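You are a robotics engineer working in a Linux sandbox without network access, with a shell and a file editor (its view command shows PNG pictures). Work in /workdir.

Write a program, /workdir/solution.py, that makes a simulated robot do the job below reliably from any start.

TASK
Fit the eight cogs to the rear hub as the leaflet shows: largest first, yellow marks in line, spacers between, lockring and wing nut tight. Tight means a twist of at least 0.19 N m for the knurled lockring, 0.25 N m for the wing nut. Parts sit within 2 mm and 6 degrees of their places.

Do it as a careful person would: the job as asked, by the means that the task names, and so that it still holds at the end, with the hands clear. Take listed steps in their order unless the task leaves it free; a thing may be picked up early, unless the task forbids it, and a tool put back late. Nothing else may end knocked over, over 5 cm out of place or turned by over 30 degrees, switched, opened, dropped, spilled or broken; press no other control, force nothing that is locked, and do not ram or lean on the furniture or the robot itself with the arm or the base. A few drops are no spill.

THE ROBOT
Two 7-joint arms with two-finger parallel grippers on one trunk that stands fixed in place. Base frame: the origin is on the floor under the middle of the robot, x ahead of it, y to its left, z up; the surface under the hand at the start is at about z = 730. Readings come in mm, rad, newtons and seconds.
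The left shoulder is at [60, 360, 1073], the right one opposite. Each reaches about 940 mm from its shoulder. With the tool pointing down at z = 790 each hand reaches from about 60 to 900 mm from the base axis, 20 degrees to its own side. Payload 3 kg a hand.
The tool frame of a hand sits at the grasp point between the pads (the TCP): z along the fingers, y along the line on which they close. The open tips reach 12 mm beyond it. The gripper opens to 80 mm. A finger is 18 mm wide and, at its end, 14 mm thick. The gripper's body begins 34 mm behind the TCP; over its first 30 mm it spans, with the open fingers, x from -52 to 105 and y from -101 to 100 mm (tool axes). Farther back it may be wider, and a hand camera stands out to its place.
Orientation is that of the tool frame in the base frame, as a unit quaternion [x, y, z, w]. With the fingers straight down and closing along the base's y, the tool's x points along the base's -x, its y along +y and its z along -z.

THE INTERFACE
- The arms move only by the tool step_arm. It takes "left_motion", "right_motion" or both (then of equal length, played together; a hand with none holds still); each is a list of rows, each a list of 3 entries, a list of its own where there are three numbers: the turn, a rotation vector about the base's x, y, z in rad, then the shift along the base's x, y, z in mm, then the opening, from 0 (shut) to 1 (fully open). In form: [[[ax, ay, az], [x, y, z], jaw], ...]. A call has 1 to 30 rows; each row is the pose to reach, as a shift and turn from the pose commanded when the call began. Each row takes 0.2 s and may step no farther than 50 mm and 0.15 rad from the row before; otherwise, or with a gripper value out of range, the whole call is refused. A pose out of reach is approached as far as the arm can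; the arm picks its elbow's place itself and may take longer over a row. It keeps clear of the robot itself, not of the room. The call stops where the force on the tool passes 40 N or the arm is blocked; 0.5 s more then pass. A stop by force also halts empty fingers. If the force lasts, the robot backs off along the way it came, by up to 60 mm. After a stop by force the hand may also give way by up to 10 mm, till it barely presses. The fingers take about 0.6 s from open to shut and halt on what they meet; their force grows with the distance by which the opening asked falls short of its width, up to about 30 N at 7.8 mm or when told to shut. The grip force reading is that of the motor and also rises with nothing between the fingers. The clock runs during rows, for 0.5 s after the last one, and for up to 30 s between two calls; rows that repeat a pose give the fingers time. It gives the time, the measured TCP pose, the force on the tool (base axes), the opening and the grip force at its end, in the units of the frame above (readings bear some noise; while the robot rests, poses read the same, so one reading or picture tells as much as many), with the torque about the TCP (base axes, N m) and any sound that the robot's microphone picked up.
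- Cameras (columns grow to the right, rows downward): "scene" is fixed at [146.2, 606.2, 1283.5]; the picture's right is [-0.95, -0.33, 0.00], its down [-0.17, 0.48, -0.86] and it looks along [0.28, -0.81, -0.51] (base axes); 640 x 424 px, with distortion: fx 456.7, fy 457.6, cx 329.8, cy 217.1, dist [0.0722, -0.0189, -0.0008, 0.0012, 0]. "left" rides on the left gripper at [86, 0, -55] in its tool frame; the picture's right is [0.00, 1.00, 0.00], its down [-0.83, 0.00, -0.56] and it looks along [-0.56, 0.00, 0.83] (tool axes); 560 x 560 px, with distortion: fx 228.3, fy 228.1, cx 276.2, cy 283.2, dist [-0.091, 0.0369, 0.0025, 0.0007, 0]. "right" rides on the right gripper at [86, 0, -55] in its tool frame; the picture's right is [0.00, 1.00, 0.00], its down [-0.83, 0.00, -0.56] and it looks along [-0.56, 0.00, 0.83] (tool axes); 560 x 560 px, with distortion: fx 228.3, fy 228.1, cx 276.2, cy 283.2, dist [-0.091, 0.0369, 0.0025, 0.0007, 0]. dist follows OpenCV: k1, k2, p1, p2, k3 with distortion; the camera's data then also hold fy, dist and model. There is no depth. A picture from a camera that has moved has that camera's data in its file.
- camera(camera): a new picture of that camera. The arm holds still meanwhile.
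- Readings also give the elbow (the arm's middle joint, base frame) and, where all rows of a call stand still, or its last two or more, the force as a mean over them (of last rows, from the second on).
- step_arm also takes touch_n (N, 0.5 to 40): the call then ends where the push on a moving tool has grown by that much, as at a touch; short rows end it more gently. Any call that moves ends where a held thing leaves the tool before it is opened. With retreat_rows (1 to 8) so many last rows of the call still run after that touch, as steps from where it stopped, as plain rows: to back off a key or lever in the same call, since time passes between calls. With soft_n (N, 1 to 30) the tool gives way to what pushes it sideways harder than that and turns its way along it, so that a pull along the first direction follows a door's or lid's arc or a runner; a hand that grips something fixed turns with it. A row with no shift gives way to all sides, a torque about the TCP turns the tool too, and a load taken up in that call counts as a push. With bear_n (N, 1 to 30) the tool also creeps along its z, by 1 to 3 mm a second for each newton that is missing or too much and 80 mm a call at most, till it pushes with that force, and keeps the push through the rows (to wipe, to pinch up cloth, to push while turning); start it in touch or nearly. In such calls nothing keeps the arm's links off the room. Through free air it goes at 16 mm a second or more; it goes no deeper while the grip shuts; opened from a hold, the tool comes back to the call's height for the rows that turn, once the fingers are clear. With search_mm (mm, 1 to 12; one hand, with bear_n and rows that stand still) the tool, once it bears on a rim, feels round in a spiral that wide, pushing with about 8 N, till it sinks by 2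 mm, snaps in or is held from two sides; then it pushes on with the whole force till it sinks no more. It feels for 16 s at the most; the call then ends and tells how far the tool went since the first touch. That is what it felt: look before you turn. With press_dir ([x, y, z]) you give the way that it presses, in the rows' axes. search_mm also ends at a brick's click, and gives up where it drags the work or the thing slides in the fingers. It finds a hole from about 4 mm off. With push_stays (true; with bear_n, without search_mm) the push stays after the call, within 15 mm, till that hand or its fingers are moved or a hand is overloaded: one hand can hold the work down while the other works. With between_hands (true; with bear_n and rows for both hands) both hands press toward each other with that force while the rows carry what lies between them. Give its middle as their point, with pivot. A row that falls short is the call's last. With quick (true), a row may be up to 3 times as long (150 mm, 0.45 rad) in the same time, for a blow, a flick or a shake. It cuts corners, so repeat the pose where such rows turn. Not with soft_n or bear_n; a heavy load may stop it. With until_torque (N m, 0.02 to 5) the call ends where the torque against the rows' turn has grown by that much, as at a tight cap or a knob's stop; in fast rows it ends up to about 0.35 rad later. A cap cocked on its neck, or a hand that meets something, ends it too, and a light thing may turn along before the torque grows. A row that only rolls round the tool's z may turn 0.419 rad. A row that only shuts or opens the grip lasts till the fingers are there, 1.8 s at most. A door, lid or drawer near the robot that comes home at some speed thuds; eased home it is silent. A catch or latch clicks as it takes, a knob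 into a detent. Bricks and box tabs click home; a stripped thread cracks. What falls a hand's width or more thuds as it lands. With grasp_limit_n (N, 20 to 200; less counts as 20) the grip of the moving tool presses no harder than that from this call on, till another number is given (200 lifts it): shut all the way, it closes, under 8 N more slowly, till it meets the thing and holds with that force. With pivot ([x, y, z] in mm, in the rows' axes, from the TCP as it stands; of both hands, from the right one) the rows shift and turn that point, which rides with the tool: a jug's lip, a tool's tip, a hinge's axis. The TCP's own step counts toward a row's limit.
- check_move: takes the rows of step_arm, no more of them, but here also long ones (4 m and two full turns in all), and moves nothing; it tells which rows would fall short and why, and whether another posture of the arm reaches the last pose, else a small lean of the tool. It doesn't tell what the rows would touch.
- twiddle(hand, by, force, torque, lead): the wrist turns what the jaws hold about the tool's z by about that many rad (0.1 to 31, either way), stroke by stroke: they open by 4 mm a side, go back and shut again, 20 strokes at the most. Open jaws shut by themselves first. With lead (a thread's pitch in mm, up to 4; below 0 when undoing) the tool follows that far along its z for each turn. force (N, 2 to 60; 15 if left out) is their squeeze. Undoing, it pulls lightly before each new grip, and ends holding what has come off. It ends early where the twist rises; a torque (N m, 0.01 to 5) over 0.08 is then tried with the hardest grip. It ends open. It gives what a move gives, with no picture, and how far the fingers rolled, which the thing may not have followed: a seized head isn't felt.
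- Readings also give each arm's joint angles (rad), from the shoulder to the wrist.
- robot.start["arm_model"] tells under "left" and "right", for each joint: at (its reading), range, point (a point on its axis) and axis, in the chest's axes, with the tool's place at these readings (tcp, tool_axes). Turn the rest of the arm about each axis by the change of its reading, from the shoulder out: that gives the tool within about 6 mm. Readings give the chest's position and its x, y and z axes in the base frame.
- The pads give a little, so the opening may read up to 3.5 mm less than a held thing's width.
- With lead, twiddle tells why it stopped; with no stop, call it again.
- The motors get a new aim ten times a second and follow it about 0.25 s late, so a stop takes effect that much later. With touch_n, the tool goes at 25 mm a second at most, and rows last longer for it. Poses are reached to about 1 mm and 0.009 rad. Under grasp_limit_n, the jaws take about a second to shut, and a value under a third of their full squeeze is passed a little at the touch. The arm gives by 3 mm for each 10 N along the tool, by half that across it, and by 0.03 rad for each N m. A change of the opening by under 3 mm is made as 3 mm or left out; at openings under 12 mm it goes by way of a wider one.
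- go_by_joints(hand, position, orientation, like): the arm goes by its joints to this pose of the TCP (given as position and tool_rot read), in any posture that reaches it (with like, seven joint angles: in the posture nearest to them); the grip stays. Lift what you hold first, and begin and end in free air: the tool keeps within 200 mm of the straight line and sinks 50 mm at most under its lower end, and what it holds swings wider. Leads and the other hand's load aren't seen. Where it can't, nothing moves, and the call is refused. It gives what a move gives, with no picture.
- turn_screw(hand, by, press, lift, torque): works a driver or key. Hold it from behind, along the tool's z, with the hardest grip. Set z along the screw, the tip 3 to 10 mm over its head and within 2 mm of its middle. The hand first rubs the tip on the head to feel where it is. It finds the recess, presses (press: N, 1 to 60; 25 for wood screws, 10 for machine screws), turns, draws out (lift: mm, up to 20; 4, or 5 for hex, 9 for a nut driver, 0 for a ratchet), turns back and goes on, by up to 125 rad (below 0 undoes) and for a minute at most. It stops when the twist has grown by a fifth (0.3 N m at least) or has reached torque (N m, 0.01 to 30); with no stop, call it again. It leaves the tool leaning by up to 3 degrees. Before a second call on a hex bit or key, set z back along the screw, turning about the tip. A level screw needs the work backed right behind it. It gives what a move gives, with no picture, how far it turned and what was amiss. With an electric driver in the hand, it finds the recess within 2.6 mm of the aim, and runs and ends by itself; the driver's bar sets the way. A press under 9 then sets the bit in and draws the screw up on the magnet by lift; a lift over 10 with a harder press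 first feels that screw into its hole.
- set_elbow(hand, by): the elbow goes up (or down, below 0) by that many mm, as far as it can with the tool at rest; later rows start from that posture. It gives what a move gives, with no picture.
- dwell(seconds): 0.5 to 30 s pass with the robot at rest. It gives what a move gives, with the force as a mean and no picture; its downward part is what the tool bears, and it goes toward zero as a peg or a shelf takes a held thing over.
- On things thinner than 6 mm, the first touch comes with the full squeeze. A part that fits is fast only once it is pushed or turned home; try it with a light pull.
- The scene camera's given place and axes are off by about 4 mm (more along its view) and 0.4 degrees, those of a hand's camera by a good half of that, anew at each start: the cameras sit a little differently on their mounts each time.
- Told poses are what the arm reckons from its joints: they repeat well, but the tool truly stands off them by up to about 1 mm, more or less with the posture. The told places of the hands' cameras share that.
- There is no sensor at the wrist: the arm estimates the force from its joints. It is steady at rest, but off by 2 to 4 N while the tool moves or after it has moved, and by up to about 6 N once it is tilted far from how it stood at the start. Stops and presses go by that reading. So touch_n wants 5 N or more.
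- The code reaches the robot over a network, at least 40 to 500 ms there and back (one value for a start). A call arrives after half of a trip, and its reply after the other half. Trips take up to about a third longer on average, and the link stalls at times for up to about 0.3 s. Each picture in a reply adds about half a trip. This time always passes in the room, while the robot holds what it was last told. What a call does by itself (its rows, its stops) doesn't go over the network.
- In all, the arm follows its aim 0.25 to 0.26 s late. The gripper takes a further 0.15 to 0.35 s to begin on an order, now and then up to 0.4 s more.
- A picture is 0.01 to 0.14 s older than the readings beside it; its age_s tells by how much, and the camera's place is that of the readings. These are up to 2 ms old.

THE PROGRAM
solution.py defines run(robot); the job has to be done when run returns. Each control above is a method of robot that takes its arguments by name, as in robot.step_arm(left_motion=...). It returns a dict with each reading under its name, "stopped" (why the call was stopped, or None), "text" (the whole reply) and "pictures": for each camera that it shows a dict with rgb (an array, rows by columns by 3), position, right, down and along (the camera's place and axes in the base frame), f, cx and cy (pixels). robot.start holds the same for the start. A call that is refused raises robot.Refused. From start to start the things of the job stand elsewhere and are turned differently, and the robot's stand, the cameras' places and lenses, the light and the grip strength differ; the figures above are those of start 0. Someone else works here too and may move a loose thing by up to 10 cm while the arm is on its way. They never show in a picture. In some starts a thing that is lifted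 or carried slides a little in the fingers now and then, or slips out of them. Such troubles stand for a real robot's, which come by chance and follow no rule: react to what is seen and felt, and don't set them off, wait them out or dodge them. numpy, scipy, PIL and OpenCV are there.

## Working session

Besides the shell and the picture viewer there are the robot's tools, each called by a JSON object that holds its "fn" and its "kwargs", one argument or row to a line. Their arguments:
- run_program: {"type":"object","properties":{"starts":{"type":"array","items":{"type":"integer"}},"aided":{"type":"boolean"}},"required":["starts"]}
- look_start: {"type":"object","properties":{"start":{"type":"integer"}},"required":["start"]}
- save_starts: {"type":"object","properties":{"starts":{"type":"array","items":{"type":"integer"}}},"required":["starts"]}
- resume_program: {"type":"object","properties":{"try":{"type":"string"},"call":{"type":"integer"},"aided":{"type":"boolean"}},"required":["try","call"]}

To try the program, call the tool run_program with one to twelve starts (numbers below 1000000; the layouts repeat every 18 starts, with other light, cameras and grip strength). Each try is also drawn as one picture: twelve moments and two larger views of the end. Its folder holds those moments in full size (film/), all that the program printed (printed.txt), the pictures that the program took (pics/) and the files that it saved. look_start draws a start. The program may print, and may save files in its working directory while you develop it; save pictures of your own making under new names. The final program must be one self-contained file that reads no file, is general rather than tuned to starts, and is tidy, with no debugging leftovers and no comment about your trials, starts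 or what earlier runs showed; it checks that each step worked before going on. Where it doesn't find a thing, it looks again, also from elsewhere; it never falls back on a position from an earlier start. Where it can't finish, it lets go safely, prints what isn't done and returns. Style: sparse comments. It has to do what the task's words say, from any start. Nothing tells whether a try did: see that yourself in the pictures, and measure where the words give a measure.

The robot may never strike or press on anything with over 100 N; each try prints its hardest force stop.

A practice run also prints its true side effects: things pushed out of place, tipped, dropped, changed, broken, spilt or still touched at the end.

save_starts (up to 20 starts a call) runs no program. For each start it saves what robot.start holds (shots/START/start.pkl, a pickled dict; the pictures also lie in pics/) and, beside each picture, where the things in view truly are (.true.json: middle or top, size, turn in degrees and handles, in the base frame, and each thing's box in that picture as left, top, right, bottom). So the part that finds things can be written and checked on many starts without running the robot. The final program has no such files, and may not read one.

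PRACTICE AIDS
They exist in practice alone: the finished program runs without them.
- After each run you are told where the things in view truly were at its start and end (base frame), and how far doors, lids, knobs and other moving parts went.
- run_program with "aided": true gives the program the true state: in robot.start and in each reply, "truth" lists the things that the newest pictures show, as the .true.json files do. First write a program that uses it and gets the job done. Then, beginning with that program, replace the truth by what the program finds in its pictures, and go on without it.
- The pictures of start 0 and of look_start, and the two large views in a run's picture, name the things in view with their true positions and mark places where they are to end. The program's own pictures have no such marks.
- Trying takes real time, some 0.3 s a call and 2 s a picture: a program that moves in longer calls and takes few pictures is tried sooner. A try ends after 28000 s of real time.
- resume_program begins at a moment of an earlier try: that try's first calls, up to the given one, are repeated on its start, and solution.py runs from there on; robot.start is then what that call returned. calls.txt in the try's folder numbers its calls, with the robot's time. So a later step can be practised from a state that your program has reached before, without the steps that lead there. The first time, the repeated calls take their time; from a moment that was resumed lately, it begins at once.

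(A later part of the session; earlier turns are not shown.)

```bash
cd /workdir; cat src/d_arm.py src/e_plan.py; cat dev/plan_c.py; cat dev/mk dev/ct
```

```text
# ---------------------------------------------------------------- arms

CRUISE = TABLE + 220
FOLDED, STRETCHED = 228.0, 698.0  # the wrist's least and greatest distance from the shoulder
STILL = (np.zeros(3), np.zeros(3))


class Setback(Exception):
    """A step that didn't work."""


class Missing(Setback):
    """A part that is nowhere on the tray."""


def lean_and_yaw(R):
    swing = unit(np.cross(-Z, R[:, 2])) * np.arccos(np.clip(-R[2, 2], -1, 1))
    return swing, heading((Rotation.from_rotvec(-swing).as_matrix() @ R @ DOWN)[:, 0])


class Arm:
    def __init__(self, robot, side):
        self.robot, self.side, self.reply = robot, side, robot.start
        self.sign = 1 if side == 'left' else -1
        self.shoulder = np.array([60.0, 360 * self.sign, 1073])
        self.roll_range = robot.start['arm_model'][side]['range'][6]
        self.jaw = OPEN
        self.eye = Eye(robot.start['pictures'][side], self.tool)

    def reading(self, name):
        return np.array(self.reply[f'{self.side}_{name}'], float)

    @property
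    def tool(self):
        return Pose(self.reading('position'), Rotation.from_quat(self.reading('tool_rot')).as_matrix())

    @property
    def width(self):
        return float(self.reading('width'))

    @property
    def joints(self):
        return self.reading('joint angles')

    def picture(self):
        return self.robot.camera(camera=self.side)['pictures'][self.side]

    def look(self):
        return self.eye.view(self.picture(), self.tool, self.width)

    def outward(self, p):
        return unit((p - self.shoulder) * [1, 1, 0])

    def stretch(self, p, R):
        """How far the wrist is from the shoulder."""
        return np.linalg.norm(p - 207 * R[..., 2] - 88 * self.outward(p) - self.shoulder, axis=-1)

    def eased(self, p, R):
        """Tool axes, leaned outward as far as the wrist needs to stay off the shoulder."""
        for _ in range(4):
            lack = np.maximum(FOLDED - self.stretch(p, R), 0)[..., None]
            R = Rotation.from_rotvec(np.cross(Z, self.outward(p)) * lack / 207).as_matrix() @ R
        return R

    def drawn_in(self, pose):
        """The pose, or the nearest one that the arm reaches with ease."""
        return pose.moved(-max(self.stretch(pose.p, pose.R) - STRETCHED + 15, 0) * self.outward(pose.p))

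    def wrist_roll(self, pose):
        """About where the last joint stands for a pose, in degrees."""
        swing, yaw = lean_and_yaw(pose.R)
        upright = self.sign * (self.unwound(yaw) - heading(pose.p - self.shoulder))
        return upright - 55 * min(np.linalg.norm(swing) / 0.6, 1)

    def unwound(self, yaw):
        return wrap(yaw + 30 * self.sign) - 30 * self.sign

    def way(self, goal, unwind):
        """Places and axes from here to a goal, turning the way round that the last joint allows."""
        start = self.tool
        (swing, yaw), (last_swing, last_yaw) = lean_and_yaw(start.R), lean_and_yaw(goal.R)
        by_joint = heading(start.p - self.shoulder) + self.sign * np.degrees(self.joints[6])
        yaw = by_joint + wrap(yaw - by_joint)
        twist = wrap(last_yaw - yaw)
        if unwind or abs(twist) > 20:
            twist = self.unwound(last_yaw) - yaw
        t = np.linspace(0, 1, 120)[:, None]
        places = start.p + t * (goal.p - start.p)
        axes = (Rotation.from_rotvec(swing + t * (last_swing - swing))
                * Rotation.from_rotvec(np.radians(yaw + t * twist) * Z)).as_matrix() @ DOWN
        return places, self.eased(places, axes)

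    def play(self, steps, **options):
        """Run steps of (turn, shift); False if they were stopped."""
        rows = [[by.tolist(), shift.tolist(), min(self.jaw / OPEN, 1.0)] for by, shift in steps]
        self.reply = self.robot.step_arm(**{f'{self.side}_motion': rows}, **options)
        if 'left the tool' in (self.reply['stopped'] or ''):
            raise Setback('it slipped out of the fingers')
        return not self.reply['stopped']

    def move(self, goal, pace=45.0, rest=0, unwind=False, **options):
        """Go straight to a pose, pace mm to the row; False if stopped on the way."""
        for _ in range(4):
            start = self.tool
            places, axes = self.way(goal, unwind)
            path = np.vstack([np.zeros(6), np.hstack([rotvec(axes @ start.R.T), places - start.p])])
            turns, shifts = (np.linalg.norm(np.diff(half, axis=0), axis=1) for half in (path[:, :3], path[:, 3:]))
            due = np.hstack([0, np.cumsum(np.maximum(turns / 0.14, shifts / pace) + 1e-9)])
            until = due[due <= 20][-1]
            marks = np.linspace(0, until, int(np.ceil(until)) + 1)[1:]
            steps = [(row[:3], row[3:]) for row in np.stack([np.interp(marks, due, column) for column in path.T], 1)]
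            if not self.play(steps + steps[-1:] * rest, **options):
                return False
            if until == due[-1]:
                break
        return True

    def reach(self, goal, pace=45.0, rest=0, unwind=False):
        if not self.move(goal, pace, rest, unwind) or np.linalg.norm(self.tool.p - goal.p) > 8:
            raise Setback('the arm was held up')

    def settle(self, goal):
        if np.linalg.norm(self.tool.p - goal.p) > 0.3:
            self.move(goal, rest=1)

    def rise(self, z, pace=45.0):
        if self.tool.p[2] < z - 2:
            self.reach(Pose(raised(self.tool.p, z), self.tool.R), pace)

    def travel(self, goal, pace=45.0):
        """Go to a pose over the top of everything and come to rest there."""
        far = apart(goal.p, self.tool.p) > 25 or angle_between(goal.R, self.tool.R) > 17
        low = goal.p[2] < CRUISE - 25
        if far:
            self.rise(np.clip(goal.p[2], CRUISE - 20, CRUISE), pace)
        if far and low:
            self.reach(Pose(raised(goal.p, CRUISE), goal.R), pace, unwind=True)
        self.reach(goal, pace, rest=2, unwind=far and not low)

    def touch(self, goal, pace=5.0):
        """Go to a pose gently; how far short of it the tool stopped."""
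        self.move(goal, pace, touch_n=8)
        return float(np.linalg.norm(self.tool.p - goal.p))

    def grip(self, jaw, **options):
        self.jaw = min(jaw, OPEN)
        self.play([STILL] * 3, **options)

    def shut(self):
        self.grip(0, grasp_limit_n=20)
        self.grip(0, grasp_limit_n=200)

    def let_go(self, jaw):
        """Open the fingers; the twist that they held, which is free of the wrist's drift this way."""
        before = self.reading('wrist_torque')[2]
        self.grip(jaw)
        return before - self.reading('wrist_torque')[2]

    def feel(self):
        """Feel for the fit and push down as far as it goes."""
        self.play([STILL] * 3, bear_n=5, search_mm=3, press_dir=[0, 0, -1])

    def roll(self, by, jaw, rate=0.41, sink=0.0, **options):
        """Set the jaws, then roll about the upright, clockwise from above; False if stopped."""
        self.jaw = jaw
        return self.play([(-t * by * Z, -t * sink * Z) for t in np.linspace(0, 1, int(abs(by) / rate) + 2)], **options)

    def roll_left(self):
        """How far the wrist can still roll clockwise."""
        low, high = self.roll_range
        return (self.joints[6] - low if self.sign > 0 else high - self.joints[6]) - 0.15


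# ---------------------------------------------------------------- choosing a grip

LEAFLET_SLOPE = np.radians(65)


def filled(boxes, step):
    return np.vstack([lattice(*(np.linspace(a, b, int(abs(b - a) / step) + 2) for a, b in box)) for box in boxes])


PALM = filled([((-20, 20), (-101, 101), (-34, -106)), ((-27, 27), (-45, 45), (-42, -106)),
               ((-52, -27), (-16, 16), (-45, -80)), ((27, 75), (-12, 12), (-55, -90)),
               ((75, 105), (-22, 22), (-50, -81)), ((-40, 40), (-40, 40), (-110, -180))], 13)


@lru_cache
def finger_points(shut, opened):
    boxes = [((-9, 9), (side * (shut / 2 + near), side * (opened / 2 + far)), z) for side in (-1, 1)
             for near, far, z in ((0, 14.6, (-5.5, 12)), (9, 20, (-13, -6)), (15, 27, (-34, -20)))]
    return filled(boxes, 6)


def level(v):
    return unit(v * [1, 1, 0])


def behind(R):
    """The level direction from the TCP away from the hand's camera."""
    return level(-R[:, 0] - R[:, 2])


class Grip:
    """A way to take a part: the tool's pose, the opening, and the level shift to come in from."""

    def __init__(self, arm, part, pose, yaw, hold, slide=0.0):
        tilt, rise = hold
        self.arm, self.choice = arm, (yaw - pose.yaw, hold, slide)
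        middle, self.width = part.handle(pose)
        self.jaw = min(self.width + 15, OPEN)
        self.fingers = finger_points(min(self.width, 75), self.jaw)
        slope = sloping(heading(pose.R[:, 2]), lean(pose.R)) if askew(pose) else UPRIGHT
        p, wanted = middle + slope @ (rise * Z + tilt / 24 * turn(Z, yaw)[:, 0]), slope @ aim(yaw, tilt)
        R = arm.eased(p, wanted)
        self.bend = angle_between(R, wanted) + max(lean(wanted @ DOWN) - max(tilt, 36), 0)
        floor = min(MAT, pose.p[2] - part.depth(pose))
        tips = floor + (0.5 if part.height > 5 else -0.5)  # for a thin part they have to brush the mat
        self.tool = Pose(raised(p, max(p[2], tips - (self.fingers @ R[2]).min())), R)
        self.slide = slide * slope @ behind(slope.T @ R)
        self.held = self.tool.inverse() @ pose
        if toppled(pose) and self.held.R[0, 2] < 0:
            self.held.R = self.held.R @ turn(X, 180)

    def likeness(self, other):
        """0 for another way of holding, 1 for the same way, 3 if from the same side too."""
        same = self.arm is other.arm and self.choice[1:] == other.choice[1:]
        return same * (3 if angle_between(self.tool.R, other.tool.R) < 12 else 1)

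    def gaps(self, solids, leaflet):
        """How near the hand comes to each solid, to the mat, and to the leaflet that leans back behind the mat."""
        shifts = [share * self.slide for share in ((0, 0.5, 1) if self.slide.any() else (0,))]
        palm, fingers = (np.vstack([self.tool.place(body) + by for by in shifts]) for body in (PALM, self.fingers))
        points = np.vstack([palm, fingers])
        before = np.interp(points[:, 1], *leaflet) - points[:, 0]
        off_leaflet = before * np.sin(LEAFLET_SLOPE) + (points[:, 2] - TABLE) * np.cos(LEAFLET_SLOPE)
        gaps = [palm[:, 2].min() - MAT, off_leaflet.min()]
        for centre, radius, top in solids:
            low = points[points[:, 2] < top + 10]
            if len(low) and apart(centre, self.tool.p) < 220:
                gaps.append(np.maximum(np.hypot(*(low[:, :2] - centre[:2]).T) - radius, low[:, 2] - top).min())
        return np.array(gaps)

    def crowding(self, solids, leaflet):
        return (np.maximum(7 - self.gaps(solids, leaflet), 0) ** 2).sum() / 5


def grips(arm, part, pose):
    flat = toppled(pose) or pose.p[2] < MAT + 4 and not askew(pose)
    holds = ((0, 0.0),) if flat else part.holds
    if askew(pose) and holds[0][0] > 0:
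        holds += ((0, 7.0),)
    slides = (36, -36) if part.width > OPEN else (22, -22) if part.width > OPEN - 5 else (0,)
    yaws = [yaw for yaw in part.grip_yaws(pose) if flat or abs(turn(Z, yaw)[:, 1] @ pose.R[:, 2]) < 0.18]
    return [Grip(arm, part, pose, yaw, hold, slide) for hold, yaw, slide in product(holds, yaws, slides)]


def over_hub(arm, part, held, hub, z):
    """The tool pose that holds a part level over the hub, with its middle at height z."""
    swing, yaw = lean_and_yaw(held.R.T)
    wanted = 90 * arm.sign if np.linalg.norm(swing) > 0.25 else 0
    return Pose(raised(hub.p, z), turn(Z, hub.yaw if part.teeth else wanted - yaw)) @ held.inverse()


def strain(arm, tool):
    """How awkward a pose is for an arm."""
    swing, yaw = lean_and_yaw(tool.R)
    roll = arm.wrist_roll(tool)
    easy = 85 * arm.sign if np.linalg.norm(swing) > 0.25 else 0
    far = max(apart(tool.p, arm.shoulder) - 680, 0) / 10
    taut = np.interp(arm.stretch(tool.p, tool.R) - STRETCHED, (-25, -2, 3), (0, 5, 100))
    return (wrap(yaw - easy) / 45) ** 2 / 2 + max(roll - 95, -185 - roll, 0) + far + taut
SEED = 0
def setup(n, robot):
    rng = np.random.default_rng(n + 500 + SEED)
    order = [COGS[k] for k in rng.permutation([1, 2, 3, 4, 5, 6, 7, 7])][:5]
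    _S['limit'] = 760; _S['only'] = [COGS[0]]
    class Done(Exception): pass
    lu0 = Job.line_up
    def lu(self, arm, part, held):
        if part is COGS[0]: return lu0(self, arm, part, held)
        k = _S['n']; _S['n'] += 1
        start = arm.tool
        if k:
            goal = over_hub(arm, part, held, self.hub, AXLE_TOP + 18 + part.height / 2)
            self.go(arm, goal.moved(70 * behind(goal.R)))
            v = self.look(arm); v.solids = []
            pose = self.in_hand(v, part, arm.tool @ held, arm.tool)
            print('REGAINED', part.name, _fmt(pose), _true(part))
            if pose is None: _S['n'] -= 1; raise Setback('not in hand')
        if k >= 2:
            arm.reach(Pose(raised(self.hub.p + [-120, -300 + 60 * COGS.index(part), 0], 800) * [1, 1, 1], arm.tool.R)) if False else None
            self.put_back(part, _S['first']); arm.rise(CRUISE); raise Done
        goal = over_hub(arm, part, held, self.hub, AXLE_TOP + 18 + part.height / 2)
        back = goal.moved(70 * behind(goal.R))
        t = min(rng.uniform(0.4, 1.3), 1)
        self.go(arm, Pose(raised(_S['first'].tool.p + t * (back.p - _S['first'].tool.p), goal.p[2]), goal.R))
        at = (arm.tool @ held).p
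        arm.grip(OPEN); arm.grip(0); self.look(arm)
        T = _true(part)
        print('DROPPED', part.name, 'from %.0f' % apart(at, self.hub.p), 'lies', [(self.hub.inverse().place(np.array(c, float)).round().tolist()[:2], round(c[2]), tl) for c, y, tl in T])
        raise Setback('dropped on purpose')
    Job.line_up = lu
    tk0 = Job.take
    def tk(self, part, grip):
        _S.setdefault('first', grip); return tk0(self, part, grip)
    Job.take = tk
    s0 = Job.search
    def search(self, parts):
        s0(self, parts)
        if len(parts) == 1 and parts[0] not in self.places and _S.get('n'): print('LOST'); raise Done
    Job.search = search
    def stand_clear(self):
        for part in dict.fromkeys(order):
            _S['n'] = 0; _S.pop('first', None); _S['only'].append(part); self.duds = []
            try: self.fit_part(part)
            except Done: self.free_hands()
            except Setback as e: print('GAVE UP', e); self.free_hands()
    Job.stand_clear = stand_clear
#!/bin/bash
# mk planfile : dev build with deliberate drops
cd /workdir
python3 -c "
import sys
open('/tmp/exp.py','w').write(open('dev/exp8.py').read().replace('#PLAN', open('$1').read() if '$1' else ''))"
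dev/build.sh /tmp/exp.py
#!/bin/bash
for d in /workdir/runs/$1*; do echo -n "-- $(basename $d)"; grep -E "DROPPED|REGAINED|LOST|GAVE UP|! mount|limit at|Error|> haul|> tip_up|> turn_over" $d/log.txt | grep -v "dropped on purpose" | sed -E 's/ +/ /g; s/^ ?[0-9.]+ //; s/-tooth cog/T/; s/(#[0-9]+) DROPPED/\n  \1/; s/#[0-9]+ REGAINED \S+ None.*/notheld/; s/#[0-9]+ REGAINED.*/OK/; s/! mount (the fingers |it )?//; s/\. [lr] .*limit at.*/FORCE/; s/> (haul|tip_up|turn_over).*/\1/' | tr '\n' ';' | sed 's/;  #/\n  #/g'; echo; done
```

```bash
cd /workdir; cat src/b_vision.py; cat src/z_log.py; cat dev/load.py
```

```text
# ---------------------------------------------------------------- pictures

BLUE, STEEL, WOOD, YELLOW, RED, GOLD = range(6)
BRASS = (GOLD, YELLOW)  # in the light and in the shade
# log(red / blue) and greenness of each colour, less those of the mat
TINTS = np.array([(0, 0.05), (0.47, 0.08), (1.05, 0.2), (2.2, 2.0), (1.3, -1.1), (1.45, 0.9)], np.float32)


class View:
    """A picture with the pose of its camera."""

    def __init__(self, picture, pose, rgb=None):
        self.picture, self.pose = picture, pose
        self.rgb = picture['rgb'] if rgb is None else rgb
        self.free = np.ones(self.rgb.shape[:2], np.float32)
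        self.solids = []
        self.mat = np.zeros(2)

    def project(self, points):
        lens = self.picture
        k1, k2, p1, p2, k3 = lens['dist']
        q = ((points - self.pose.p) @ self.pose.R).astype(np.float32)
        depth = np.maximum(q[..., 2], 1.0)
        x, y = np.clip(q[..., 0] / depth, -3, 3), np.clip(q[..., 1] / depth, -3, 3)
        r2 = x * x + y * y
        gain = 1 + r2 * (k1 + r2 * (k2 + r2 * k3))
        u = lens['f'] * (x * gain + 2 * p1 * x * y + p2 * (r2 + 2 * x * x)) + lens['cx'] - 0.5
        v = lens['fy'] * (y * gain + p1 * (r2 + 2 * y * y) + 2 * p2 * x * y) + lens['cy'] - 0.5
        return np.stack([u, v], -1).astype(np.float32)

    @cached_property
    def tone(self):
        return cv2.GaussianBlur(np.sqrt(self.rgb.astype(np.float32) * 255), (0, 0), 0.7)

    @cached_property
    def grain(self):
        return edge_field(self.tone)

    def sees(self, points):
        """1 where neither the frame, the hand nor a known upright cylinder hides a point."""
        seen = sample(self.free, self.project(points)[None])[0] > 0.99
        ray = self.pose.p - points
        level = ray[:, :2]
        for centre, radius, low, high in self.solids:
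            first, last = (np.clip((z - points[:, 2]) / ray[:, 2], 0, 1) for z in (low, high))
            offset = centre[:2] - points[:, :2]
            t = np.clip((offset * level).sum(1) / ((level * level).sum(1) + 1e-9), first, last)
            gap = np.linalg.norm(offset - t[:, None] * level, axis=1)
            seen &= (gap > radius - 0.3) | (points[:, 2] > high - 0.3)
        return seen.astype(np.float32)

    def blank(self, shape, hole=None):
        """Leave out what lies behind a convex shape, but for a hole through it."""
        cover = np.ones_like(self.free)
        for points, value in ((shape, 0), (hole, 1)):
            if points is not None:
                cv2.fillConvexPoly(cover, cv2.convexHull(np.round(self.project(points)).astype(np.int32)), value)
        self.free *= cover

    def tints(self, points):
        return tint(sample(self.tone, self.project(points)[None]))[0]

    def lightness(self, points):
        return np.median(sample(self.tone, self.project(points)[None])[0].mean(1)) + 1

    def shows(self, colour, points):
        """For each point, whether it has that colour."""
        return has_colour(self.tints(points) - self.mat, colour)

    def share(self, colour, points):
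        seen = self.sees(points)
        return float(self.shows(colour, points) @ seen / max(seen.sum(), 0.25 * len(seen)))


def tint(tone):
    red, green, blue = np.moveaxis(np.log(tone * tone / 255 + 3), -1, 0)
    return np.stack([red - blue, 3 * (green - (red + blue) / 2)], -1)


def has_colour(tints, colour):
    return np.isin(np.argmin([((tints - known) ** 2).sum(-1) for known in TINTS], 0), colour)


def sample(image, uv, how=cv2.INTER_LINEAR):
    uv = np.asarray(uv, np.float32)
    return cv2.remap(image, uv[..., 0], uv[..., 1], how, borderMode=cv2.BORDER_CONSTANT)


def edge_field(tone, floor=4.0):
    """Edge direction as a doubled angle, near length 1 on any clear edge."""
    gx, gy = cv2.Sobel(tone, -1, 1, 0, scale=0.125), cv2.Sobel(tone, -1, 0, 1, scale=0.125)
    xx, yy, xy = (cv2.GaussianBlur(np.einsum('ijk,ijk->ij', a, b), (0, 0), 0.8)
                  for a, b in ((gx, gx), (gy, gy), (gx, gy)))
    return np.dstack([xx - yy, 2 * xy]) / (xx + yy + floor ** 2)[..., None]


class Outline:
    """Edges of a model: points, tangents (material on the left), the wall under each, and round shafts."""

    def __init__(self, points, tangents, wall=0.0, shafts=()):
        self.points, self.tangents, self.shafts = points, tangents, tuple(shafts)
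        self.wall = np.zeros(len(points)) + wall

    def __add__(self, other):
        return Outline(np.vstack([self.points, other.points]), np.vstack([self.tangents, other.tangents]),
                       np.hstack([self.wall, other.wall]), self.shafts + other.shafts)

    def thinned(self, count):
        step = 1 + len(self.points) // count
        return Outline(self.points[::step], self.tangents[::step], self.wall[::step], self.shafts)

    def lifted(self, by):
        return Outline(self.points + by * Z, self.tangents, self.wall,
                       [(radius, low + by, high + by) for radius, low, high in self.shafts])

    def at(self, pose, view):
        whole, eye = self, pose.inverse().place(view.pose.p)
        for (radius, low, high), side in product(self.shafts, (-1, 1)):
            graze = np.degrees(np.arccos(min(radius / np.hypot(eye[0], eye[1]), 1)))
            foot = turn(Z, heading(eye) + side * graze)[:, 0] * radius
            whole += line(foot + low * Z, foot + high * Z, int(high - low) // 2 + 2)
        return Outline(pose.place(whole.points), whole.tangents @ pose.R.T, whole.wall)


def join(outlines):
    return sum(outlines[1:], outlines[0])


def shaft(radius, low, high):
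    return Outline(np.zeros((0, 3)), np.zeros((0, 3)), shafts=[(radius, low, high)])


def arc(radius, angles, z=0.0, wall=0.0, hole=False):
    """Edge at radius(angle), or at a fixed radius, round the z axis."""
    def point(a):
        r = radius(a) if callable(radius) else radius
        return np.stack([r * np.cos(a), r * np.sin(a), z + 0 * a], -1)
    return Outline(point(angles), unit(point(angles + 1e-4) - point(angles - 1e-4)) * (-1 if hole else 1), wall)


def circle(radius, z=0.0, wall=0.0, hole=False):
    return arc(radius, np.linspace(0, 2 * np.pi, int(16 + 2.5 * radius), endpoint=False), z, wall, hole)


def line(a, b, count, wall=0.0):
    a, b = np.array(a, float), np.array(b, float)
    return Outline(np.linspace(a, b, count), np.tile(unit(b - a), (count, 1)), wall)


def trace(view, outline, up):
    """Where an outline lies in a picture: pixels, normals and how far each can be trusted."""
    uv = view.project(outline.points)
    along = unit(view.project(outline.points + 0.3 * outline.tangents) - uv)
    sight = view.pose.p - outline.points
    facing = np.maximum((np.cross(outline.tangents, up) * sight).sum(1), 0)
    wall = facing * outline.wall * view.picture['f'] / (sight * sight).sum(1)
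    trust = 1 / (1 + (wall / 0.5) ** 2) + 0.4 * np.clip((wall - 3) / 2, 0, 1)
    return uv, np.stack([along[:, 1], -along[:, 0]], 1), trust * view.sees(outline.points)


def doubled(normal):
    return np.stack([normal[:, 0] ** 2 - normal[:, 1] ** 2, 2 * normal[:, 0] * normal[:, 1]], 1)


def match(view, outline, pose, shifts):
    """For each shift of the pose, how much of the outline lies near edges of the right direction."""
    placed = outline.at(pose, view)
    _, normal, trust = trace(view, placed, pose.R[:, 2])
    found = sample(view.grain, view.project(placed.points + shifts[:, None]))
    return np.einsum('snk,nk->s', found, doubled(normal) * trust[:, None]) / max(trust.sum(), 0.2 * len(trust))


def hunt(views, outline, poses, shifts):
    """The best of all shifts of all poses."""
    sparse = outline.thinned(150)
    scores = np.array([sum(match(view, sparse, pose, shifts) for view in views) for pose in poses])
    i, k = np.unravel_index(scores.argmax(), scores.shape)
    return poses[i].moved(shifts[k])


def nearest_edges(view, uv, normal, reach):
    steps = span(reach + 1, 0.25)
    across = np.stack([-normal[:, 1], normal[:, 0]], 1)
    profile = sum(sample(view.tone, (uv + k * across)[:, None] + steps[:, None] * normal[:, None], cv2.INTER_CUBIC)
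                  for k in (-0.7, 0, 0.7)) / 3
    slope = np.linalg.norm(profile[:, 4:] - profile[:, :-4], axis=2)
    before, here, after = slope[:, :-2], slope[:, 1:-1], slope[:, 2:]
    steps = steps[3:-3]
    peaks = np.where((here >= before) & (here > after), here, 0)
    best = np.arange(len(uv)), np.argmax(peaks * np.exp(-0.5 * (steps / reach) ** 2), 1)
    bend = np.minimum(before[best] - 2 * here[best] + after[best], -1e-6)
    return steps[best[1]] + 0.25 * np.clip(0.5 * (before[best] - after[best]) / bend, -1, 1), peaks[best]


def agreement(view, outline, pose):
    """The share of the outline that lies right on edges of the picture."""
    uv, normal, trust = trace(view, outline.at(pose, view), pose.R[:, 2])
    gap, _ = nearest_edges(view, uv, normal, 1.5)
    along = np.clip(1.5 * (sample(view.grain, uv[None])[0] * doubled(normal)).sum(1), 0, 1)
    return float(trust @ (along * np.exp(-(gap / 0.8) ** 2)) / max(trust.sum(), 0.2 * len(trust)))


def fit(views, outline, pose, slack, reaches=(3, 2, 1.5, 1.5)):
    """Pull a pose onto the edges. slack: how far it may be off in x, y, z (mm) and about them (degrees)."""
    slack = np.array(slack, float) + 1e-4
    gone = np.zeros(6)
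    for reach in reaches:
        slopes, gaps, weights = [], [], []
        for view in views:
            placed = outline.at(pose, view)
            moves = list(np.eye(3)) + [np.radians(np.cross(axis, placed.points - pose.p)) for axis in np.eye(3)]
            uv, normal, trust = trace(view, placed, pose.R[:, 2])
            gap, strength = nearest_edges(view, uv, normal, reach)
            slopes.append(np.stack([((view.project(placed.points + 0.2 * move) - uv) * normal).sum(1) / 0.2
                                    for move in moves], 1))
            gaps.append(gap)
            weights.append(trust * np.minimum(strength / 10, 1) ** 2)
        slopes, gaps, weights = np.vstack(slopes), np.hstack(gaps), np.hstack(weights)
        step = np.zeros(6)
        for power in (1, 1, 2, 2, 2):
            weighed = slopes.T * (weights / (1 + ((gaps - slopes @ step) / (0.3 * reach)) ** 2) ** power)
            step = np.linalg.solve(weighed @ slopes + np.diag(slack ** -2), weighed @ gaps - gone / slack ** 2)
        gone += step
        pose = Pose(pose.p + step[:3], Rotation.from_rotvec(np.radians(step[3:])).as_matrix() @ pose.R)
    return pose


def finger_outline(width):
    edges = []
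    for side in (-1, 1):
        def at(x, y, z):
            return x, side * (width / 2 + y), z
        edges += [line(at(8.75, 9.4, -4), at(8.75, 9.4, 9), 24), line(at(8.75, 14.6, -4), at(8.75, 14.6, 9), 12),
                  line(at(8.75, 10.2, 10), at(8.75, 13.8, 10), 10), line(at(8.75, 17, -7), at(8.75, 26, -20.2), 12),
                  line(at(7, 8.5, -5.5), at(-7, 8.5, -5.5), 24)]
    return join(edges)


class Eye:
    """A hand camera, set right on its mount by the look of the hand's own fingers."""

    def __init__(self, picture, tool):
        axes = np.array([picture['right'], picture['down'], picture['along']], float).T
        self.told = self.mount = tool.inverse() @ Pose(picture['position'], Rotation.from_matrix(axes).as_matrix())
        self.mat = np.zeros(2)

    def calibrate(self, pictures, width):
        view = View(pictures[0], self.told, np.mean([p['rgb'] for p in pictures], 0))
        fingers = finger_outline(width)
        shifts = lattice(span(6, 0.75), span(6, 0.75), span(12, 1.5)) @ self.told.R.T
        seen = fit([view], fingers, hunt([view], fingers, [Pose([0, 0, 0])], shifts), (9, 9, 9, 0, 0, 0))
        self.mount = self.told.moved(-seen.p)

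    def view(self, picture, tool, width):
        view = View(picture, tool @ self.mount)
        view.mat = self.mat
        view.free[:4] = view.free[-4:] = view.free[:, :4] = view.free[:, -4:] = 0
        shapes = [lattice((-25, 25), span(100, 25), (-36, -60))]
        for side in (-1, 1):
            tip, neck, knee = (lattice((-9.5, 9.5), side * (width / 2 + np.array(y)), z) for y, z in
                               (((-0.5, 15.5), (-6.5, 11)), ((8, 17), (-5,)), ((14, 28), (-21, -36))))
            shapes += [tip, np.vstack([neck, knee])]
        for shape in shapes:
            view.blank(tool.place(shape))
        return view


# ================================================================ dev
import pickle, time, traceback, builtins, functools
np.set_printoptions(suppress=True, linewidth=250, precision=1)
_log = open('log.txt', 'w')
_S = dict(call=0, t=0.0, depth=0, truth={}, part=None, job=None)
_looks = []
_T0 = time.time()
def print(*a, **k):
    builtins.print('%6.1f #%d' % (_S['t'], _S['call']) + ' ' * (1 + _S['depth']), *a, **k, file=_log); _log.flush()
def _fmt(v):
    if isinstance(v, Pose): return 'P(%.1f %.1f %.1f y%.1f l%.1f)' % (*v.p, v.yaw, lean(v.R))
    if isinstance(v, Part): return v.name
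    if isinstance(v, Arm): return v.side
    if isinstance(v, Grip): return 'Grip(%s %s %s)' % (v.arm.side, _tool(v.tool), v.choice[1:])
    if isinstance(v, View): return 'v'
    if isinstance(v, (float, np.floating)): return '%.2f' % v
    if isinstance(v, (list, tuple)): return '[' + ','.join(_fmt(x) for x in v[:6]) + ']'
    if callable(v): return 'f'
    return str(v)
def _tool(t):
    s, y = lean_and_yaw(t.R); return '%.1f %.1f %.1f y%.1f t%.1f' % (*t.p, y, np.degrees(np.linalg.norm(s)))
NAMES = {21: 'twenty-one', 19: 'nineteen', 17: 'seventeen', 16: 'sixteen', 15: 'fifteen', 14: 'fourteen', 13: 'thirteen', 12: 'twelve'}
def _key(part): return NAMES[part.teeth] if part.teeth else 'spacer' if part in SPACERS else part.name.split()[-1]
def _true(part, near=None):
    c = [t for t in _S.get('now', []) if _key(part) in t['name']]
    if near is not None: c = sorted(c, key=lambda t: np.linalg.norm(np.array(t['centre']) - near))[:1]
    return [(t['centre'], t['yaw'], t['tilt']) for t in c]
class _Robot:
    def __init__(s, r): s.r, s.start, s.Refused = r, r.start, r.Refused
    def __getattr__(s, name):
        def call(**k):
            _S['call'] += 1
            try: o = getattr(s.r, name)(**k)
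            except s.r.Refused as e:
                print('REFUSED', name, str(e)[:200]); raise
            _S['t'] = o.get('time_s', _S['t'])
            if 'truth' in o: _S['now'] = o['truth']
            if name != 'camera':
                opts = {a: b for a, b in k.items() if not a.endswith('motion')}
                for side in ('left', 'right'):
                    if side + '_motion' in k or k.get('hand') == side or name == 'dwell' and side == 'right':
                        t = Pose(o[side + '_position'], Rotation.from_quat(o[side + '_tool_rot']).as_matrix())
                        notes = [l[:150] for l in o['text'].split('\n') if l and not l.startswith(('left_', 'right_', 'time', 'chest', 'truth', 'left joints', 'right joints'))]
                        print('.', side[0], name[:4], len(k.get(side + '_motion', [])), _tool(t), 'w', o[side + '_width'], 'g', o[side + '_finger_force'], 'F', o[side + '_ft_force'], 'Tz', o[side + '_wrist_torque'][2],
                              'q', ' '.join('%.1f' % q for q in o[side + '_joint angles']), opts or '', notes or '')
            if _S['t'] > _S.get('limit', 1e9):
                _S['limit'] = 1e9; raise TimeoutError
            return o
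        return call
def _trace(cls, name, after=None):
    f = getattr(cls, name)
    @functools.wraps(f)
    def g(self, *a, **k):
        t = time.process_time()
        print('>', name, *map(_fmt, a)); _S['depth'] += 1
        try: r = f(self, *a, **k)
        except Setback as e:
            _S['depth'] -= 1; print('!', name, e); raise
        _S['depth'] -= 1
        print('<', name, _fmt(r), 'cpu %.1f' % (time.process_time() - t), *([after(self, r, *a)] if after else []))
        return r
    setattr(cls, name, g)
_look = Arm.look
def _look2(self):
    v = _look(self); j = _S['job']
    _looks.append(dict(call=_S['call'], side=self.side, p=self.tool.p, R=self.tool.R, width=self.width, mount=(self.eye.mount.p, self.eye.mount.R), mat=self.eye.mat.copy(),
                       hub=(j.hub.p, j.hub.R), mounted=[ORDER.index(p) for p in j.mounted], part=_S['part'], truth=_S.get('now'), by=[f.name for f in traceback.extract_stack()[-9:-1] if f.name not in ('g', 'look')]))
    pickle.dump(_looks, open('looks.pkl', 'wb'))
    print('look', self.side); return v
Arm.look = _look2
_pin = pin_down
def pin_down(view, part, pose, reach=3.0):
    q, p = _pin(view, part, pose, reach)
    if reach != 3.0: print('pin', part.name, '%.2f' % q, _fmt(p), 'true', _true(part, p.p))
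    return q, p
_cal = Eye.calibrate
def _cal2(self, *a):
    _cal(self, *a); print('calibrate', self.mount.p - self.told.p)
Eye.calibrate = _cal2
def _stock(j, r, *a): return ' '.join('%s:%.2f(%.0f %.0f %.0f)' % (p.name[:2] + p.name[-1], j.clarity.get(p, 0), *j.places[p].p) for p in a[2] if p in j.places)
#EXP
for _n in 'survey find_stripe search approach take line_up thread_on hand_over screw_down put_back see_on_hub is_on tap_down screw_further lower_pinched mount'.split() + globals().get('MORE', []):
    if hasattr(Job, _n): _trace(Job, _n)
_trace(Job, 'spot_hub', lambda j, r, v, *a: '%s agree %.2f' % (_fmt(j.hub), agreement(v[0], hub_edges(j.mounted), j.hub)))
_trace(Job, 'take_stock', _stock)
_trace(Job, 'in_hand', lambda j, r, v, part, *a: r and 'q %.2f true %s' % (part.quality(v, r), _true(part, r.p)))
_trace(Job, 'deep_enough', lambda j, r, arm, part, held: _fmt(arm.tool @ held))
_trace(Arm, 'let_go')
_fit_part = Job.fit_part
def _fit2(self, part):
    if part not in _S.get('only', ORDER): return
    _S['part'] = ORDER.index(part); print('=========', part.name, 'real %.0f' % (time.time() - _T0)); _fit_part(self, part)
Job.fit_part = _fit2
_init = Job.__init__
def _init2(self, robot): _init(self, robot); _S['job'] = self
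Job.__init__ = _init2
_SLEEVES = [(309,-126),(371,99),(420,200),(653,-27),(265,-247),(578,-242),(695,-82),(658,-40),(491,113),(318,-201),(559,-31),(485,240),(516,124),(383,-237),(376,255),(395,-386),(542,93),(348,88)]
_run = run
def run(robot):
    s = [t for t in robot.start.get('truth', []) if t['name'].startswith('axle')]
    _S['layout'] = int(np.argmin([np.hypot(s[0]['centre'][0] - x, s[0]['centre'][1] - y) for x, y in _SLEEVES])) if s else -1
    print('layout', _S['layout'])
    if 'setup' in globals(): setup(_S['layout'], robot)
    try: _run(_Robot(robot))
    except TimeoutError: print('time limit')
    except Exception: print(traceback.format_exc()); builtins.print('CRASH')
    print('real %.0f' % (time.time() - _T0)); print('end')
import glob,sys,pickle,json,os
sys.path.insert(0,'/workdir/dev')
for _f in sorted(glob.glob('/workdir/src/[a-y]_*.py')): exec(compile(open(_f).read(),_f,'exec'))
from cam import save,grid,bright
np.set_printoptions(suppress=True,linewidth=200,precision=2)
STARTS=(18,20,21,22,24,26,29,31,34,35)
COGT={21:(-35,215,-80),19:(-140,310,-115),17:(80,215,-60),16:(80,320,-105),15:(-148,200,-90),14:(-35,325,-70),13:(80,120,-125),12:(-35,112,-75)}
SP=[(-80,-125),(70,-125),(-5,-165),(70,-205),(-5,-245),(70,-285),(-5,-325)]
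def loadpic(png):
    d=json.load(open(png[:-4]+'.json')); d['rgb']=cv2.imread(png)[:,:,::-1].copy(); return d
def start_eyes(n):
    st=pickle.load(open(f'/workdir/shots/{n%18}/start.pkl','rb'))
    return st,{s:Eye(st['pictures'][s],Pose(st[s+'_position'],Rotation.from_quat(st[s+'_tool_rot']).as_matrix())) for s in('left','right')}
def dataset(n):
    d=pickle.load(open(f'/workdir/runs/018_start{n}/views.pkl','rb')); st,eyes=start_eyes(n); d['eyes']=eyes; d['q']={}
    for s,e in eyes.items():
        V=[v for v in d['views'] if v['side']==s]
        d['q'][s]=e.calibrate([v['pic'] for v in V[:3]],V[0]['width'])
    d['V']=[eyes[v['side']].view(v['pic'],toolof(v['pic'],v['side']),v['width']) for v in d['views']]
    for s,e in eyes.items(): e.mat[:]=mat_tint([v for v,u in zip(d['V'],d['views']) if u['side']==s][:1],d['H'])
    return d
def overlay(view,placed,up=Z,scale=3,pad=12,box=None,g=0.6):
    uv,n,w=trace(view,placed,up)
    lo=np.clip(uv.min(0)-pad,0,540).astype(int); hi=np.clip(uv.max(0)+pad,20,560).astype(int)
    if box is not None: m=np.clip((lo+hi)//2,box//2,560-box//2); lo,hi=m-box//2,m+box//2
    im=cv2.resize(bright(view.rgb[lo[1]:hi[1],lo[0]:hi[0]],g),None,fx=scale,fy=scale,interpolation=cv2.INTER_CUBIC)
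    for a,ww in zip(uv,w): cv2.circle(im,tuple(((a-lo+.5)*scale).astype(int).tolist()),1,(0,255,0) if ww>0.3 else (255,0,255) if ww>0 else (0,0,255),-1)
    return im

_a=np.radians(34.18); MOUNT=Pose([85.7,0,-55.1],np.array([[0,1,0],[-np.cos(_a),0,-np.sin(_a)],[-np.sin(_a),0,np.cos(_a)]]).T)
def campose(p): return Pose(p['position'],Rotation.from_matrix(np.array([p['right'],p['down'],p['along']],float).T).as_matrix())
def toolof(pic,side): return (campose(pic)@MOUNT.inverse()).moved([0.8,0.4,1.35] if side=='right' else [0,0,-0.2])
def runeyes(folder):
    eyes={}
    for s in('left','right'):
        p=loadpic(f'{folder}/pics/000_{s}.png'); eyes[s]=Eye(p,toolof(p,s)); eyes[s].q=eyes[s].calibrate([p],80); eyes[s].mat[:]=(-0.31,0.03)
    return eyes
def picfiles(folder):
    calls=[int(l.split()[0]) for l in open(f'/workdir/runs/{folder}/calls.txt') if 'camera' in l]
    files=sorted((f for f in glob.glob(f'/workdir/runs/{folder}/pics/*.png') if not os.path.basename(f).startswith('000')),key=lambda f:int(os.path.basename(f).split('_')[0]))
    return dict(zip(calls[::-1],files[::-1]))
def looks(folder):
    L=pickle.load(open(f'/workdir/runs/{folder}/looks.pkl','rb')); out={}; F=picfiles(folder)
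    for l in L:
        if l['call'] not in F: continue
        l['file']=F[l['call']]; out[l['call']]=l; l['tool']=Pose(l['p'],l['R']); l['hubpose']=Pose(*l['hub']); l['parts']=[ORDER[i] for i in l['mounted']]
    return out
def viewof(l,solids=True):
    pic=loadpic(l['file']); e=Eye(pic,l['tool']); e.mount=Pose(*l['mount']); e.mat[:]=l['mat']; v=e.view(pic,l['tool'],l['width'])
    if solids: v.solids=hub_solids(l['hubpose'],l['parts'])
    return v
def crop(v,p,r=40,label='',model=None,size=400):
    p=np.array(p,float); h=int(np.clip(r*228/np.linalg.norm(v.pose.p-p),20,140))
    uv=v.project(p[None])[0].astype(int); lo=np.clip(uv-h,0,560-2*h)
    im=cv2.resize(bright(v.rgb[lo[1]:lo[1]+2*h,lo[0]:lo[0]+2*h],0.6),(size,size),interpolation=cv2.INTER_CUBIC)
    if model is not None:
        for a in v.project(model.points): cv2.circle(im,tuple(((a-lo+.5)*size/2/h).astype(int).tolist()),1,(0,255,0),-1)
    cv2.putText(im,label,(5,20),0,0.6,(0,255,0)); return im
```

```bash
cd /workdir; dev/ct 044 | cut -c1-260; cat dev/exp8.py; cat dev/plan_n.py
```

```text
-- 044_start0#46 FORCE;
  #79 14T from 115 lies [([2.0, -115.0], 757, 35)];#166 LOST;
  #182 16T from 70 lies [([-17.0, -124.0], 752, 158)];OK;
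  #223 16T from 138 lies [([-70.0, -119.0], 764, 179)];OK;#280 did not close on it;#296 did not close on it;#308 did not close on it;#321 did not close on it;#333 did not close on it;#345 did not close on it;#349 GAVE UP the 12T kept failing;
  #380 13T from 69 lies [([-38.0, -92.0], 740, 180)];
-- 044_start1
  #80 14T from 70 lies [([-13.0, -69.0], 750, 159)];#165 LOST;
  #181 15T from 69 lies [([-16.0, -109.0], 753, 155)];#266 LOST;
  #282 12T from 39 lies [([-5.0, -60.0], 757, 163)];
-- 044_start11
  #81 13T from 72 lies [([5.0, -73.0], 759, 11)];OK;
  #119 13T from 73 lies [([3.0, -74.0], 759, 11)];#220 LOST;
  #236 12T from 38 lies [([-21.0, -135.0], 740, 180)];OK;
  #279 12T from 66 lies [([47.0, -51.0], 750, 24)];#311 met something beside it;#318 met something beside it;#327 met something beside it;#336 met something beside it;#340 GAVE UP the 12T kept failing;
  #358 16T from 69 lies [([-4.0, -127.0], 753, 157)];OK;
  #398 16T from 113 lies [([-62.0, -98.0], 756, 151)];
-- 044_start13
  #79 17T from 142 lies [([-43.0, -136.0], 756, 28)];OK;
  #105 17T from 70 lies [([-94.0, 19.0], 740, 180)];
  #137 14T from 202 lies [([18.0, -204.0], 757, 35)];OK;
  #164 14T from 46 lies [([-60.0, -16.0], 755, 148)];notheld;#211 not in hand;#216 FORCE;#216 the arm was held up;#223 the arm was held up;#301 LOST;
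  #318 12T from 29 lies [([-130.0, -37.0], 741, 173)];#349 met something beside it;
-- 044_start16
  #81 12T from 69 lies [([-50.0, -46.0], 750, 157)];#170 LOST;
  #186 16T from 158 lies [([-22.0, -157.0], 740, 0)];OK;
  #211 16T from 168 lies [([-74.0, -151.0], 764, 1)];OK;
  #254 15T from 70 lies [([-13.0, -74.0], 752, 158)];OK;
  #296 15T from 70 lies [([8.0, -103.0], 756, 30)];
-- 044_start2
  #79 15T from 158 lies [([69.0, -136.0], 755, 29)];OK;
  #105 15T from 70 lies [([-68.0, 94.0], 753, 156)];OK;
  #167 12T from 69 lies [([-84.0, 52.0], 740, 180)];#202 slipped out of the fingers;#234 slipped out of the fingers;OK;
  #282 16T from 82 lies [([8.0, -82.0], 760, 10)];OK;
  #320 16T from 123 lies [([-28.0, -150.0], 740, 0)];OK;#359 slipped out of the fingers;OK;
-- 044_start3
  #80 15T from 70 lies [([-12.0, -72.0], 750, 162)];#165 LOST;
  #181 16T from 188 lies [([-35.0, -188.0], 755, 27)];OK;
  #208 16T from 70 lies [([-102.0, -25.0], 740, 180)];OK;
  #272 14T from 138 lies [([4.0, -134.0], 756, 32)];OK;
  #313 14T from 70 lies [([-58.0, -48.0], 750, 160)];OK;
-- 044_start5
  #79 14T from 104 lies [([-0.0, -106.0], 756, 34)];#165 LOST;
  #181 16T from 207 lies [([-42.0, -198.0], 758, 32)];OK;
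  #208 16T from 133 lies [([-49.0, -94.0], 756, 29)];#296 LOST;
  #312 15T from 70 lies [([-29.0, -57.0], 754, 178)];#397 LOST;
-- 044_start6
  #79 15T from 83 lies [([5.0, -82.0], 760, 12)];#115 slipped out of the fingers;OK;
  #179 12T from 49 lies [([-47.0, 0.0], 758, 133)];#225 slipped out of the fingers;#322 LOST;
  #338 16T from 70 lies [([-37.0, -64.0], 750, 162)];
-- 044_start7
  #78 16T from 222 lies [([-30.0, -218.0], 756, 29)];OK;
  #105 16T from 178 lies [([-72.0, -161.0], 764, 1)];OK;
  #147 13T from 74 lies [([3.0, -73.0], 759, 10)];OK;
  #185 13T from 96 lies [([-29.0, -92.0], 740, 0)];OK;
  #246 17T from 69 lies [([-28.0, -83.0], 748, 166)];#288 met something beside it;
  #305 12T from 67 lies [([-32.0, -71.0], 753, 165)];#394 LOST;
  #410 14T from 70 lies [([-11.0, -98.0], 748, 165)];
-- 044_start8
  #81 13T from 75 lies [([1.0, -73.0], 759, 10)];OK;
  #119 13T from 70 lies [([-32.0, -130.0], 740, 0)];OK;
  #181 17T from 105 lies [([-26.0, -102.0], 740, 0)];
  #216 12T from 36 lies [([-56.0, 43.0], 749, 22)];#314 LOST;
  #330 14T from 205 lies [([9.0, -212.0], 756, 33)];OK;
  #357 14T from 83 lies [([-39.0, -75.0], 750, 16)];OK;
-- 044_start9
  #81 12T from 70 lies [([-93.0, 72.0], 740, 180)];#116 slipped out of the fingers;OK;
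  #176 16T from 184 lies [([-31.0, -181.0], 753, 23)];OK;
  #203 16T from 185 lies [([-67.0, -180.0], 761, 28)];OK;
  #248 15T from 133 lies [([50.0, -120.0], 757, 34)];OK;
  #290 15T from 76 lies [([67.0, -92.0], 753, 154)];
MORE = ['nip_up', 'lies_on_top']
_chk = Job.see_on_hub
def _chk2(self, arm, part):
    q = [0]; f = part.quality
    part.quality = lambda v, p: q.append((f(v, p), p)) or q[-1][0]
    try: r = _chk(self, arm, part)
    finally: del part.quality
    print('CHECK', part.name, '%.2f dz %.1f' % (q[-1][0], q[-1][1].p[2] - part.seat), _true(part, q[-1][1].p)); return r
Job.see_on_hub = _chk2
_hang = hanging
def hanging(views, part, hub):
    q, p = _hang(views, part, hub); print('HANG %.2f' % q, _fmt(p), 'side %.0f' % heading(p.R[:, 2]), 'true', _true(part, p.p)); return q, p
_ih = Job.in_hand
def _ih2(self, view, part, guess, tool):
    r = _ih(self, view, part, guess, tool)
    if r is not None and part.teeth:
        y = part.yellowness(view, r); print('YELLOW', y.argmax(), '%.2f %.2f' % (y.max(), y[0]))
    return r
Job.in_hand = _ih2
#PLAN
_lu = Job.line_up
def _lu2(self, arm, part, held):
    mode = _S.get('drop', {}).pop(part, None)
    if mode is None: return _lu(self, arm, part, held)
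    rng = np.random.default_rng(_S['layout'] * 31 + ORDER.index(part) + _S.get('seed', 0))
    start = arm.tool
    goal = over_hub(arm, part, held, self.hub, AXLE_TOP + 18 + part.height / 2)
    back = goal.moved(70 * behind(goal.R))
    if mode == 'hub':
        self.go(arm, back)
        arm.reach(goal.moved(rng.uniform(3, 11) * turn(Z, rng.uniform(0, 360))[:, 0]), 15)
    elif mode == 'lift':
        arm.reach(arm.tool.moved(rng.uniform(5, 50) * Z + rng.uniform(0, 7) * turn(Z, rng.uniform(0, 360))[:, 0]))
    else:
        t = rng.uniform(0.1, 1.0)
        self.go(arm, Pose(raised(start.p + t * (back.p - start.p), goal.p[2]), goal.R))
    arm.grip(OPEN); arm.grip(0)
    print('DROPPED', mode, part.name, 'hub', self.hub.p, _true(part, (arm.tool @ held).p)); raise Setback('dropped on purpose')
Job.line_up = _lu2
class _Only(list):
    def append(self, part):
        if part in _S.get('only', ORDER): list.append(self, part)
_i0 = Job.__init__
def _i1(self, robot): _i0(self, robot); self.mounted = _Only()
Job.__init__ = _i1
MORE.append('tip_up')
def setup(n, robot):
    _S['limit'] = 520; _S['only'] = [NUT]; _S['n'] = 0
    rng = np.random.default_rng(n + 100 + SEED)
    def lu(self, arm, part, held):
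        _S['n'] += 1
        print('UPRIGHT_IN_HAND', _S['n'] - 1)
        if _S['n'] > 3: raise TimeoutError
        start = arm.tool
        home = _S.setdefault('home', start.p + [15, 60, 0])
        arm.rise(rng.uniform(880, 945))
        arm.reach(Pose(raised(home, arm.tool.p[2]), sloping(rng.uniform(0, 360), rng.uniform(0, 15)) @ aim(-rng.uniform(-30, 90), 20)))
        arm.grip(OPEN); arm.grip(0)
        print('DROPPED'); raise Setback('dropped on purpose')
    Job.line_up = lu
    s0 = Job.search
    def search(self, parts):
        s0(self, parts)
        if NUT in parts and NUT not in self.places: print('LOST'); raise TimeoutError
    Job.search = search
SEED = 1
```

```bash
cd /workdir; for d in runs/0{30,35,37,43}*; do if grep -q -i -E "slipped|no longer" $d/log.txt $d/printed.txt 2>/dev/null; then echo "-- $d"; grep -h -E "^ *[0-9.]+ #[0-9]+ +[0-9a-z -]+: it (slipped|is no longer)|^[0-9a-z -]+: it (slipped|is no longer)" $d/log.txt $d/printed.txt 2>/dev/null | cut -c1-150; fi; done; ls runs | tail -30; nproc
```

```text
-- runs/030_start74
 184.5 #97  19-tooth cog: it slipped out of the fingers
 436.7 #248  15-tooth cog: it slipped out of the fingers
-- runs/030_start77
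 668.4 #379  12-tooth cog: it slipped out of the fingers
-- runs/030_start78
 804.1 #428  lockring: it slipped out of the fingers
-- runs/030_start79
 772.8 #434  lockring: it slipped out of the fingers
-- runs/035_start90
 628.5 #377  12-tooth cog: it slipped out of the fingers
 934.6 #536  wing nut: it slipped out of the fingers
-- runs/035_start91
 261.1 #147  17-tooth cog: it slipped out of the fingers
-- runs/035_start94
 255.9 #127  19-tooth cog: it slipped out of the fingers
-- runs/035_start97
 655.9 #377  12-tooth cog: it slipped out of the fingers
 978.3 #521  lockring: it slipped out of the fingers
-- runs/037_start102
 556.5 #284  14-tooth cog: it slipped out of the fingers
-- runs/037_start106
 287.3 #147  17-tooth cog: it slipped out of the fingers
 749.3 #395  12-tooth cog: it slipped out of the fingers
1127.4 #560  wing nut: it slipped out of the fingers
039_start5
039_start7
039_start9
040_start0
040_start14
040_start4
040_start5
040_start7
040_start9
041_start14
041_start3
041_start5
041_start7
041_start9
042_start15
042_start2
042_start6
043_start105
044_start0
044_start1
044_start11
044_start13
044_start16
044_start2
044_start3
044_start5
044_start6
044_start7
044_start8
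044_start9
2
```

```bash
cd /workdir; cat dev/lg; dev/lg 044_start0 40 52 230 | head -60
```

```text
#!/bin/bash
# lg folder from to : compact log between calls
awk -v a=${2:-0} -v b=${3:-99999} '{n=substr($2,2)+0} n>=a && n<=b || $2 !~ /^#/' /workdir/runs/$1/log.txt | grep -vE '^\s*[0-9.]+ #[0-9]+ +(> (let_go|spot_hub|in_hand|deep_enough|line_up|thread_on|take |approach|mount|check)|look |< (line_up|thread_on|mount|take ))' | sed -E "s/ q [-0-9. ]+ (-?[0-9.]+) / q7 \1 /; s/ cpu [0-9.]+//; s/\{'bear_n.*went since the first touch:/FEEL/; s/'//g; s/ step / /; s/ +/ /g; s/; the commanded pose is now the measured one//; s/stopped in row/STOP/" | cut -c1-${4:-200}
 80.5 #40 . l 20 480.6 -81.1 941.1 y65.9 t29.4 w 79.9 g 0.0 F [0.3, 2.2, 2.5] Tz 0.28 q7 1.3 
 82.0 #41 . l 4 481.5 -84.3 940.0 y89.8 t34.2 w 79.9 g 0.0 F [1.4, -0.1, 2.5] Tz 0.22 q7 1.5 
 83.3 #42 . l 3 480.7 -114.1 926.1 y90.0 t33.6 w 79.9 g 0.1 F [2.4, 0.8, 1.3] Tz 0.0 q7 1.6 
 83.3 #43 YELLOW 0 2.62 2.62
 83.3 #43 < in_hand P(481.1 -163.6 885.9 y-180.0 l0.2) q 0.90 true [([481.0, -164.0, 886.0], -90.0, 0)]
 83.3 #43 < spot_hub True P(480.7 -165.0 870.5 y179.9 l0.0) agree 0.45
 85.0 #44 . r 3 480.9 -200.5 874.1 y-0.2 t89.8 w 1.9 g 29.7 F [0.8, -0.4, 1.2] Tz -0.18 q7 -1.3 {touch_n: 8} 
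 86.1 #45 . r 2 480.8 -200.2 874.5 y0.3 t90.4 w 1.9 g 30.0 F [-0.6, 0.7, 2.0] Tz -0.39 q7 -1.3 
 98.5 #46 . r 3 481.1 -200.2 845.1 y1.1 t87.3 w 1.9 g 29.7 F [0.6, 1.4, 4.4] Tz -0.46 q7 -1.3 FEEL [0.6, -0.2, -4.5], stops so far: 1, the hardest at 40 N, STOP 3 (right hand): the force on the tool passed its limit at 40 N (the r
 98.5 #46 < deep_enough True P(480.4 -165.2 842.6 y-178.9 l2.9)
 100.6 #47 . r 7 480.5 -200.0 863.7 y-0.2 t90.1 w 1.9 g 29.8 F [-2.0, 0.3, 1.1] Tz -0.23 q7 -1.3 [stops so far: 1, the hardest at 40 N]
 102.5 #48 . r 3 481.4 -200.2 863.8 y-0.2 t90.1 w 29.7 g 0.1 F [0.4, 1.7, 1.3] Tz -0.36 q7 -1.3 [stops so far: 1, the hardest at 40 N]
 104.7 #49 . r 7 480.7 -232.5 864.4 y-0.2 t90.1 w 29.7 g 0.0 F [1.1, 0.8, 0.4] Tz -0.07 q7 -1.3 [stops so far: 1, the hardest at 40 N]
 105.7 #50 . r 2 480.4 -272.5 913.8 y-0.3 t90.0 w 29.7 g 0.0 F [0.0, 1.9, 2.3] Tz -0.57 q7 -1.2 [stops so far: 1, the hardest at 40 N]
 107.2 #51 . r 4 481.1 -384.7 990.2 y0.0 t90.0 w 29.7 g 0.0 F [-0.9, 1.0, 0.4] Tz -0.61 q7 -1.1 [stops so far: 1, the hardest at 40 N]
 110.4 #52 . r 12 481.5 -384.6 990.0 y-0.0 t0.3 w 29.7 g 0.1 F [0.9, 1.2, 1.6] Tz -0.12 q7 -0.1 [stops so far: 1, the hardest at 40 N]
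 110.4 #52 < lower_pinched None
```

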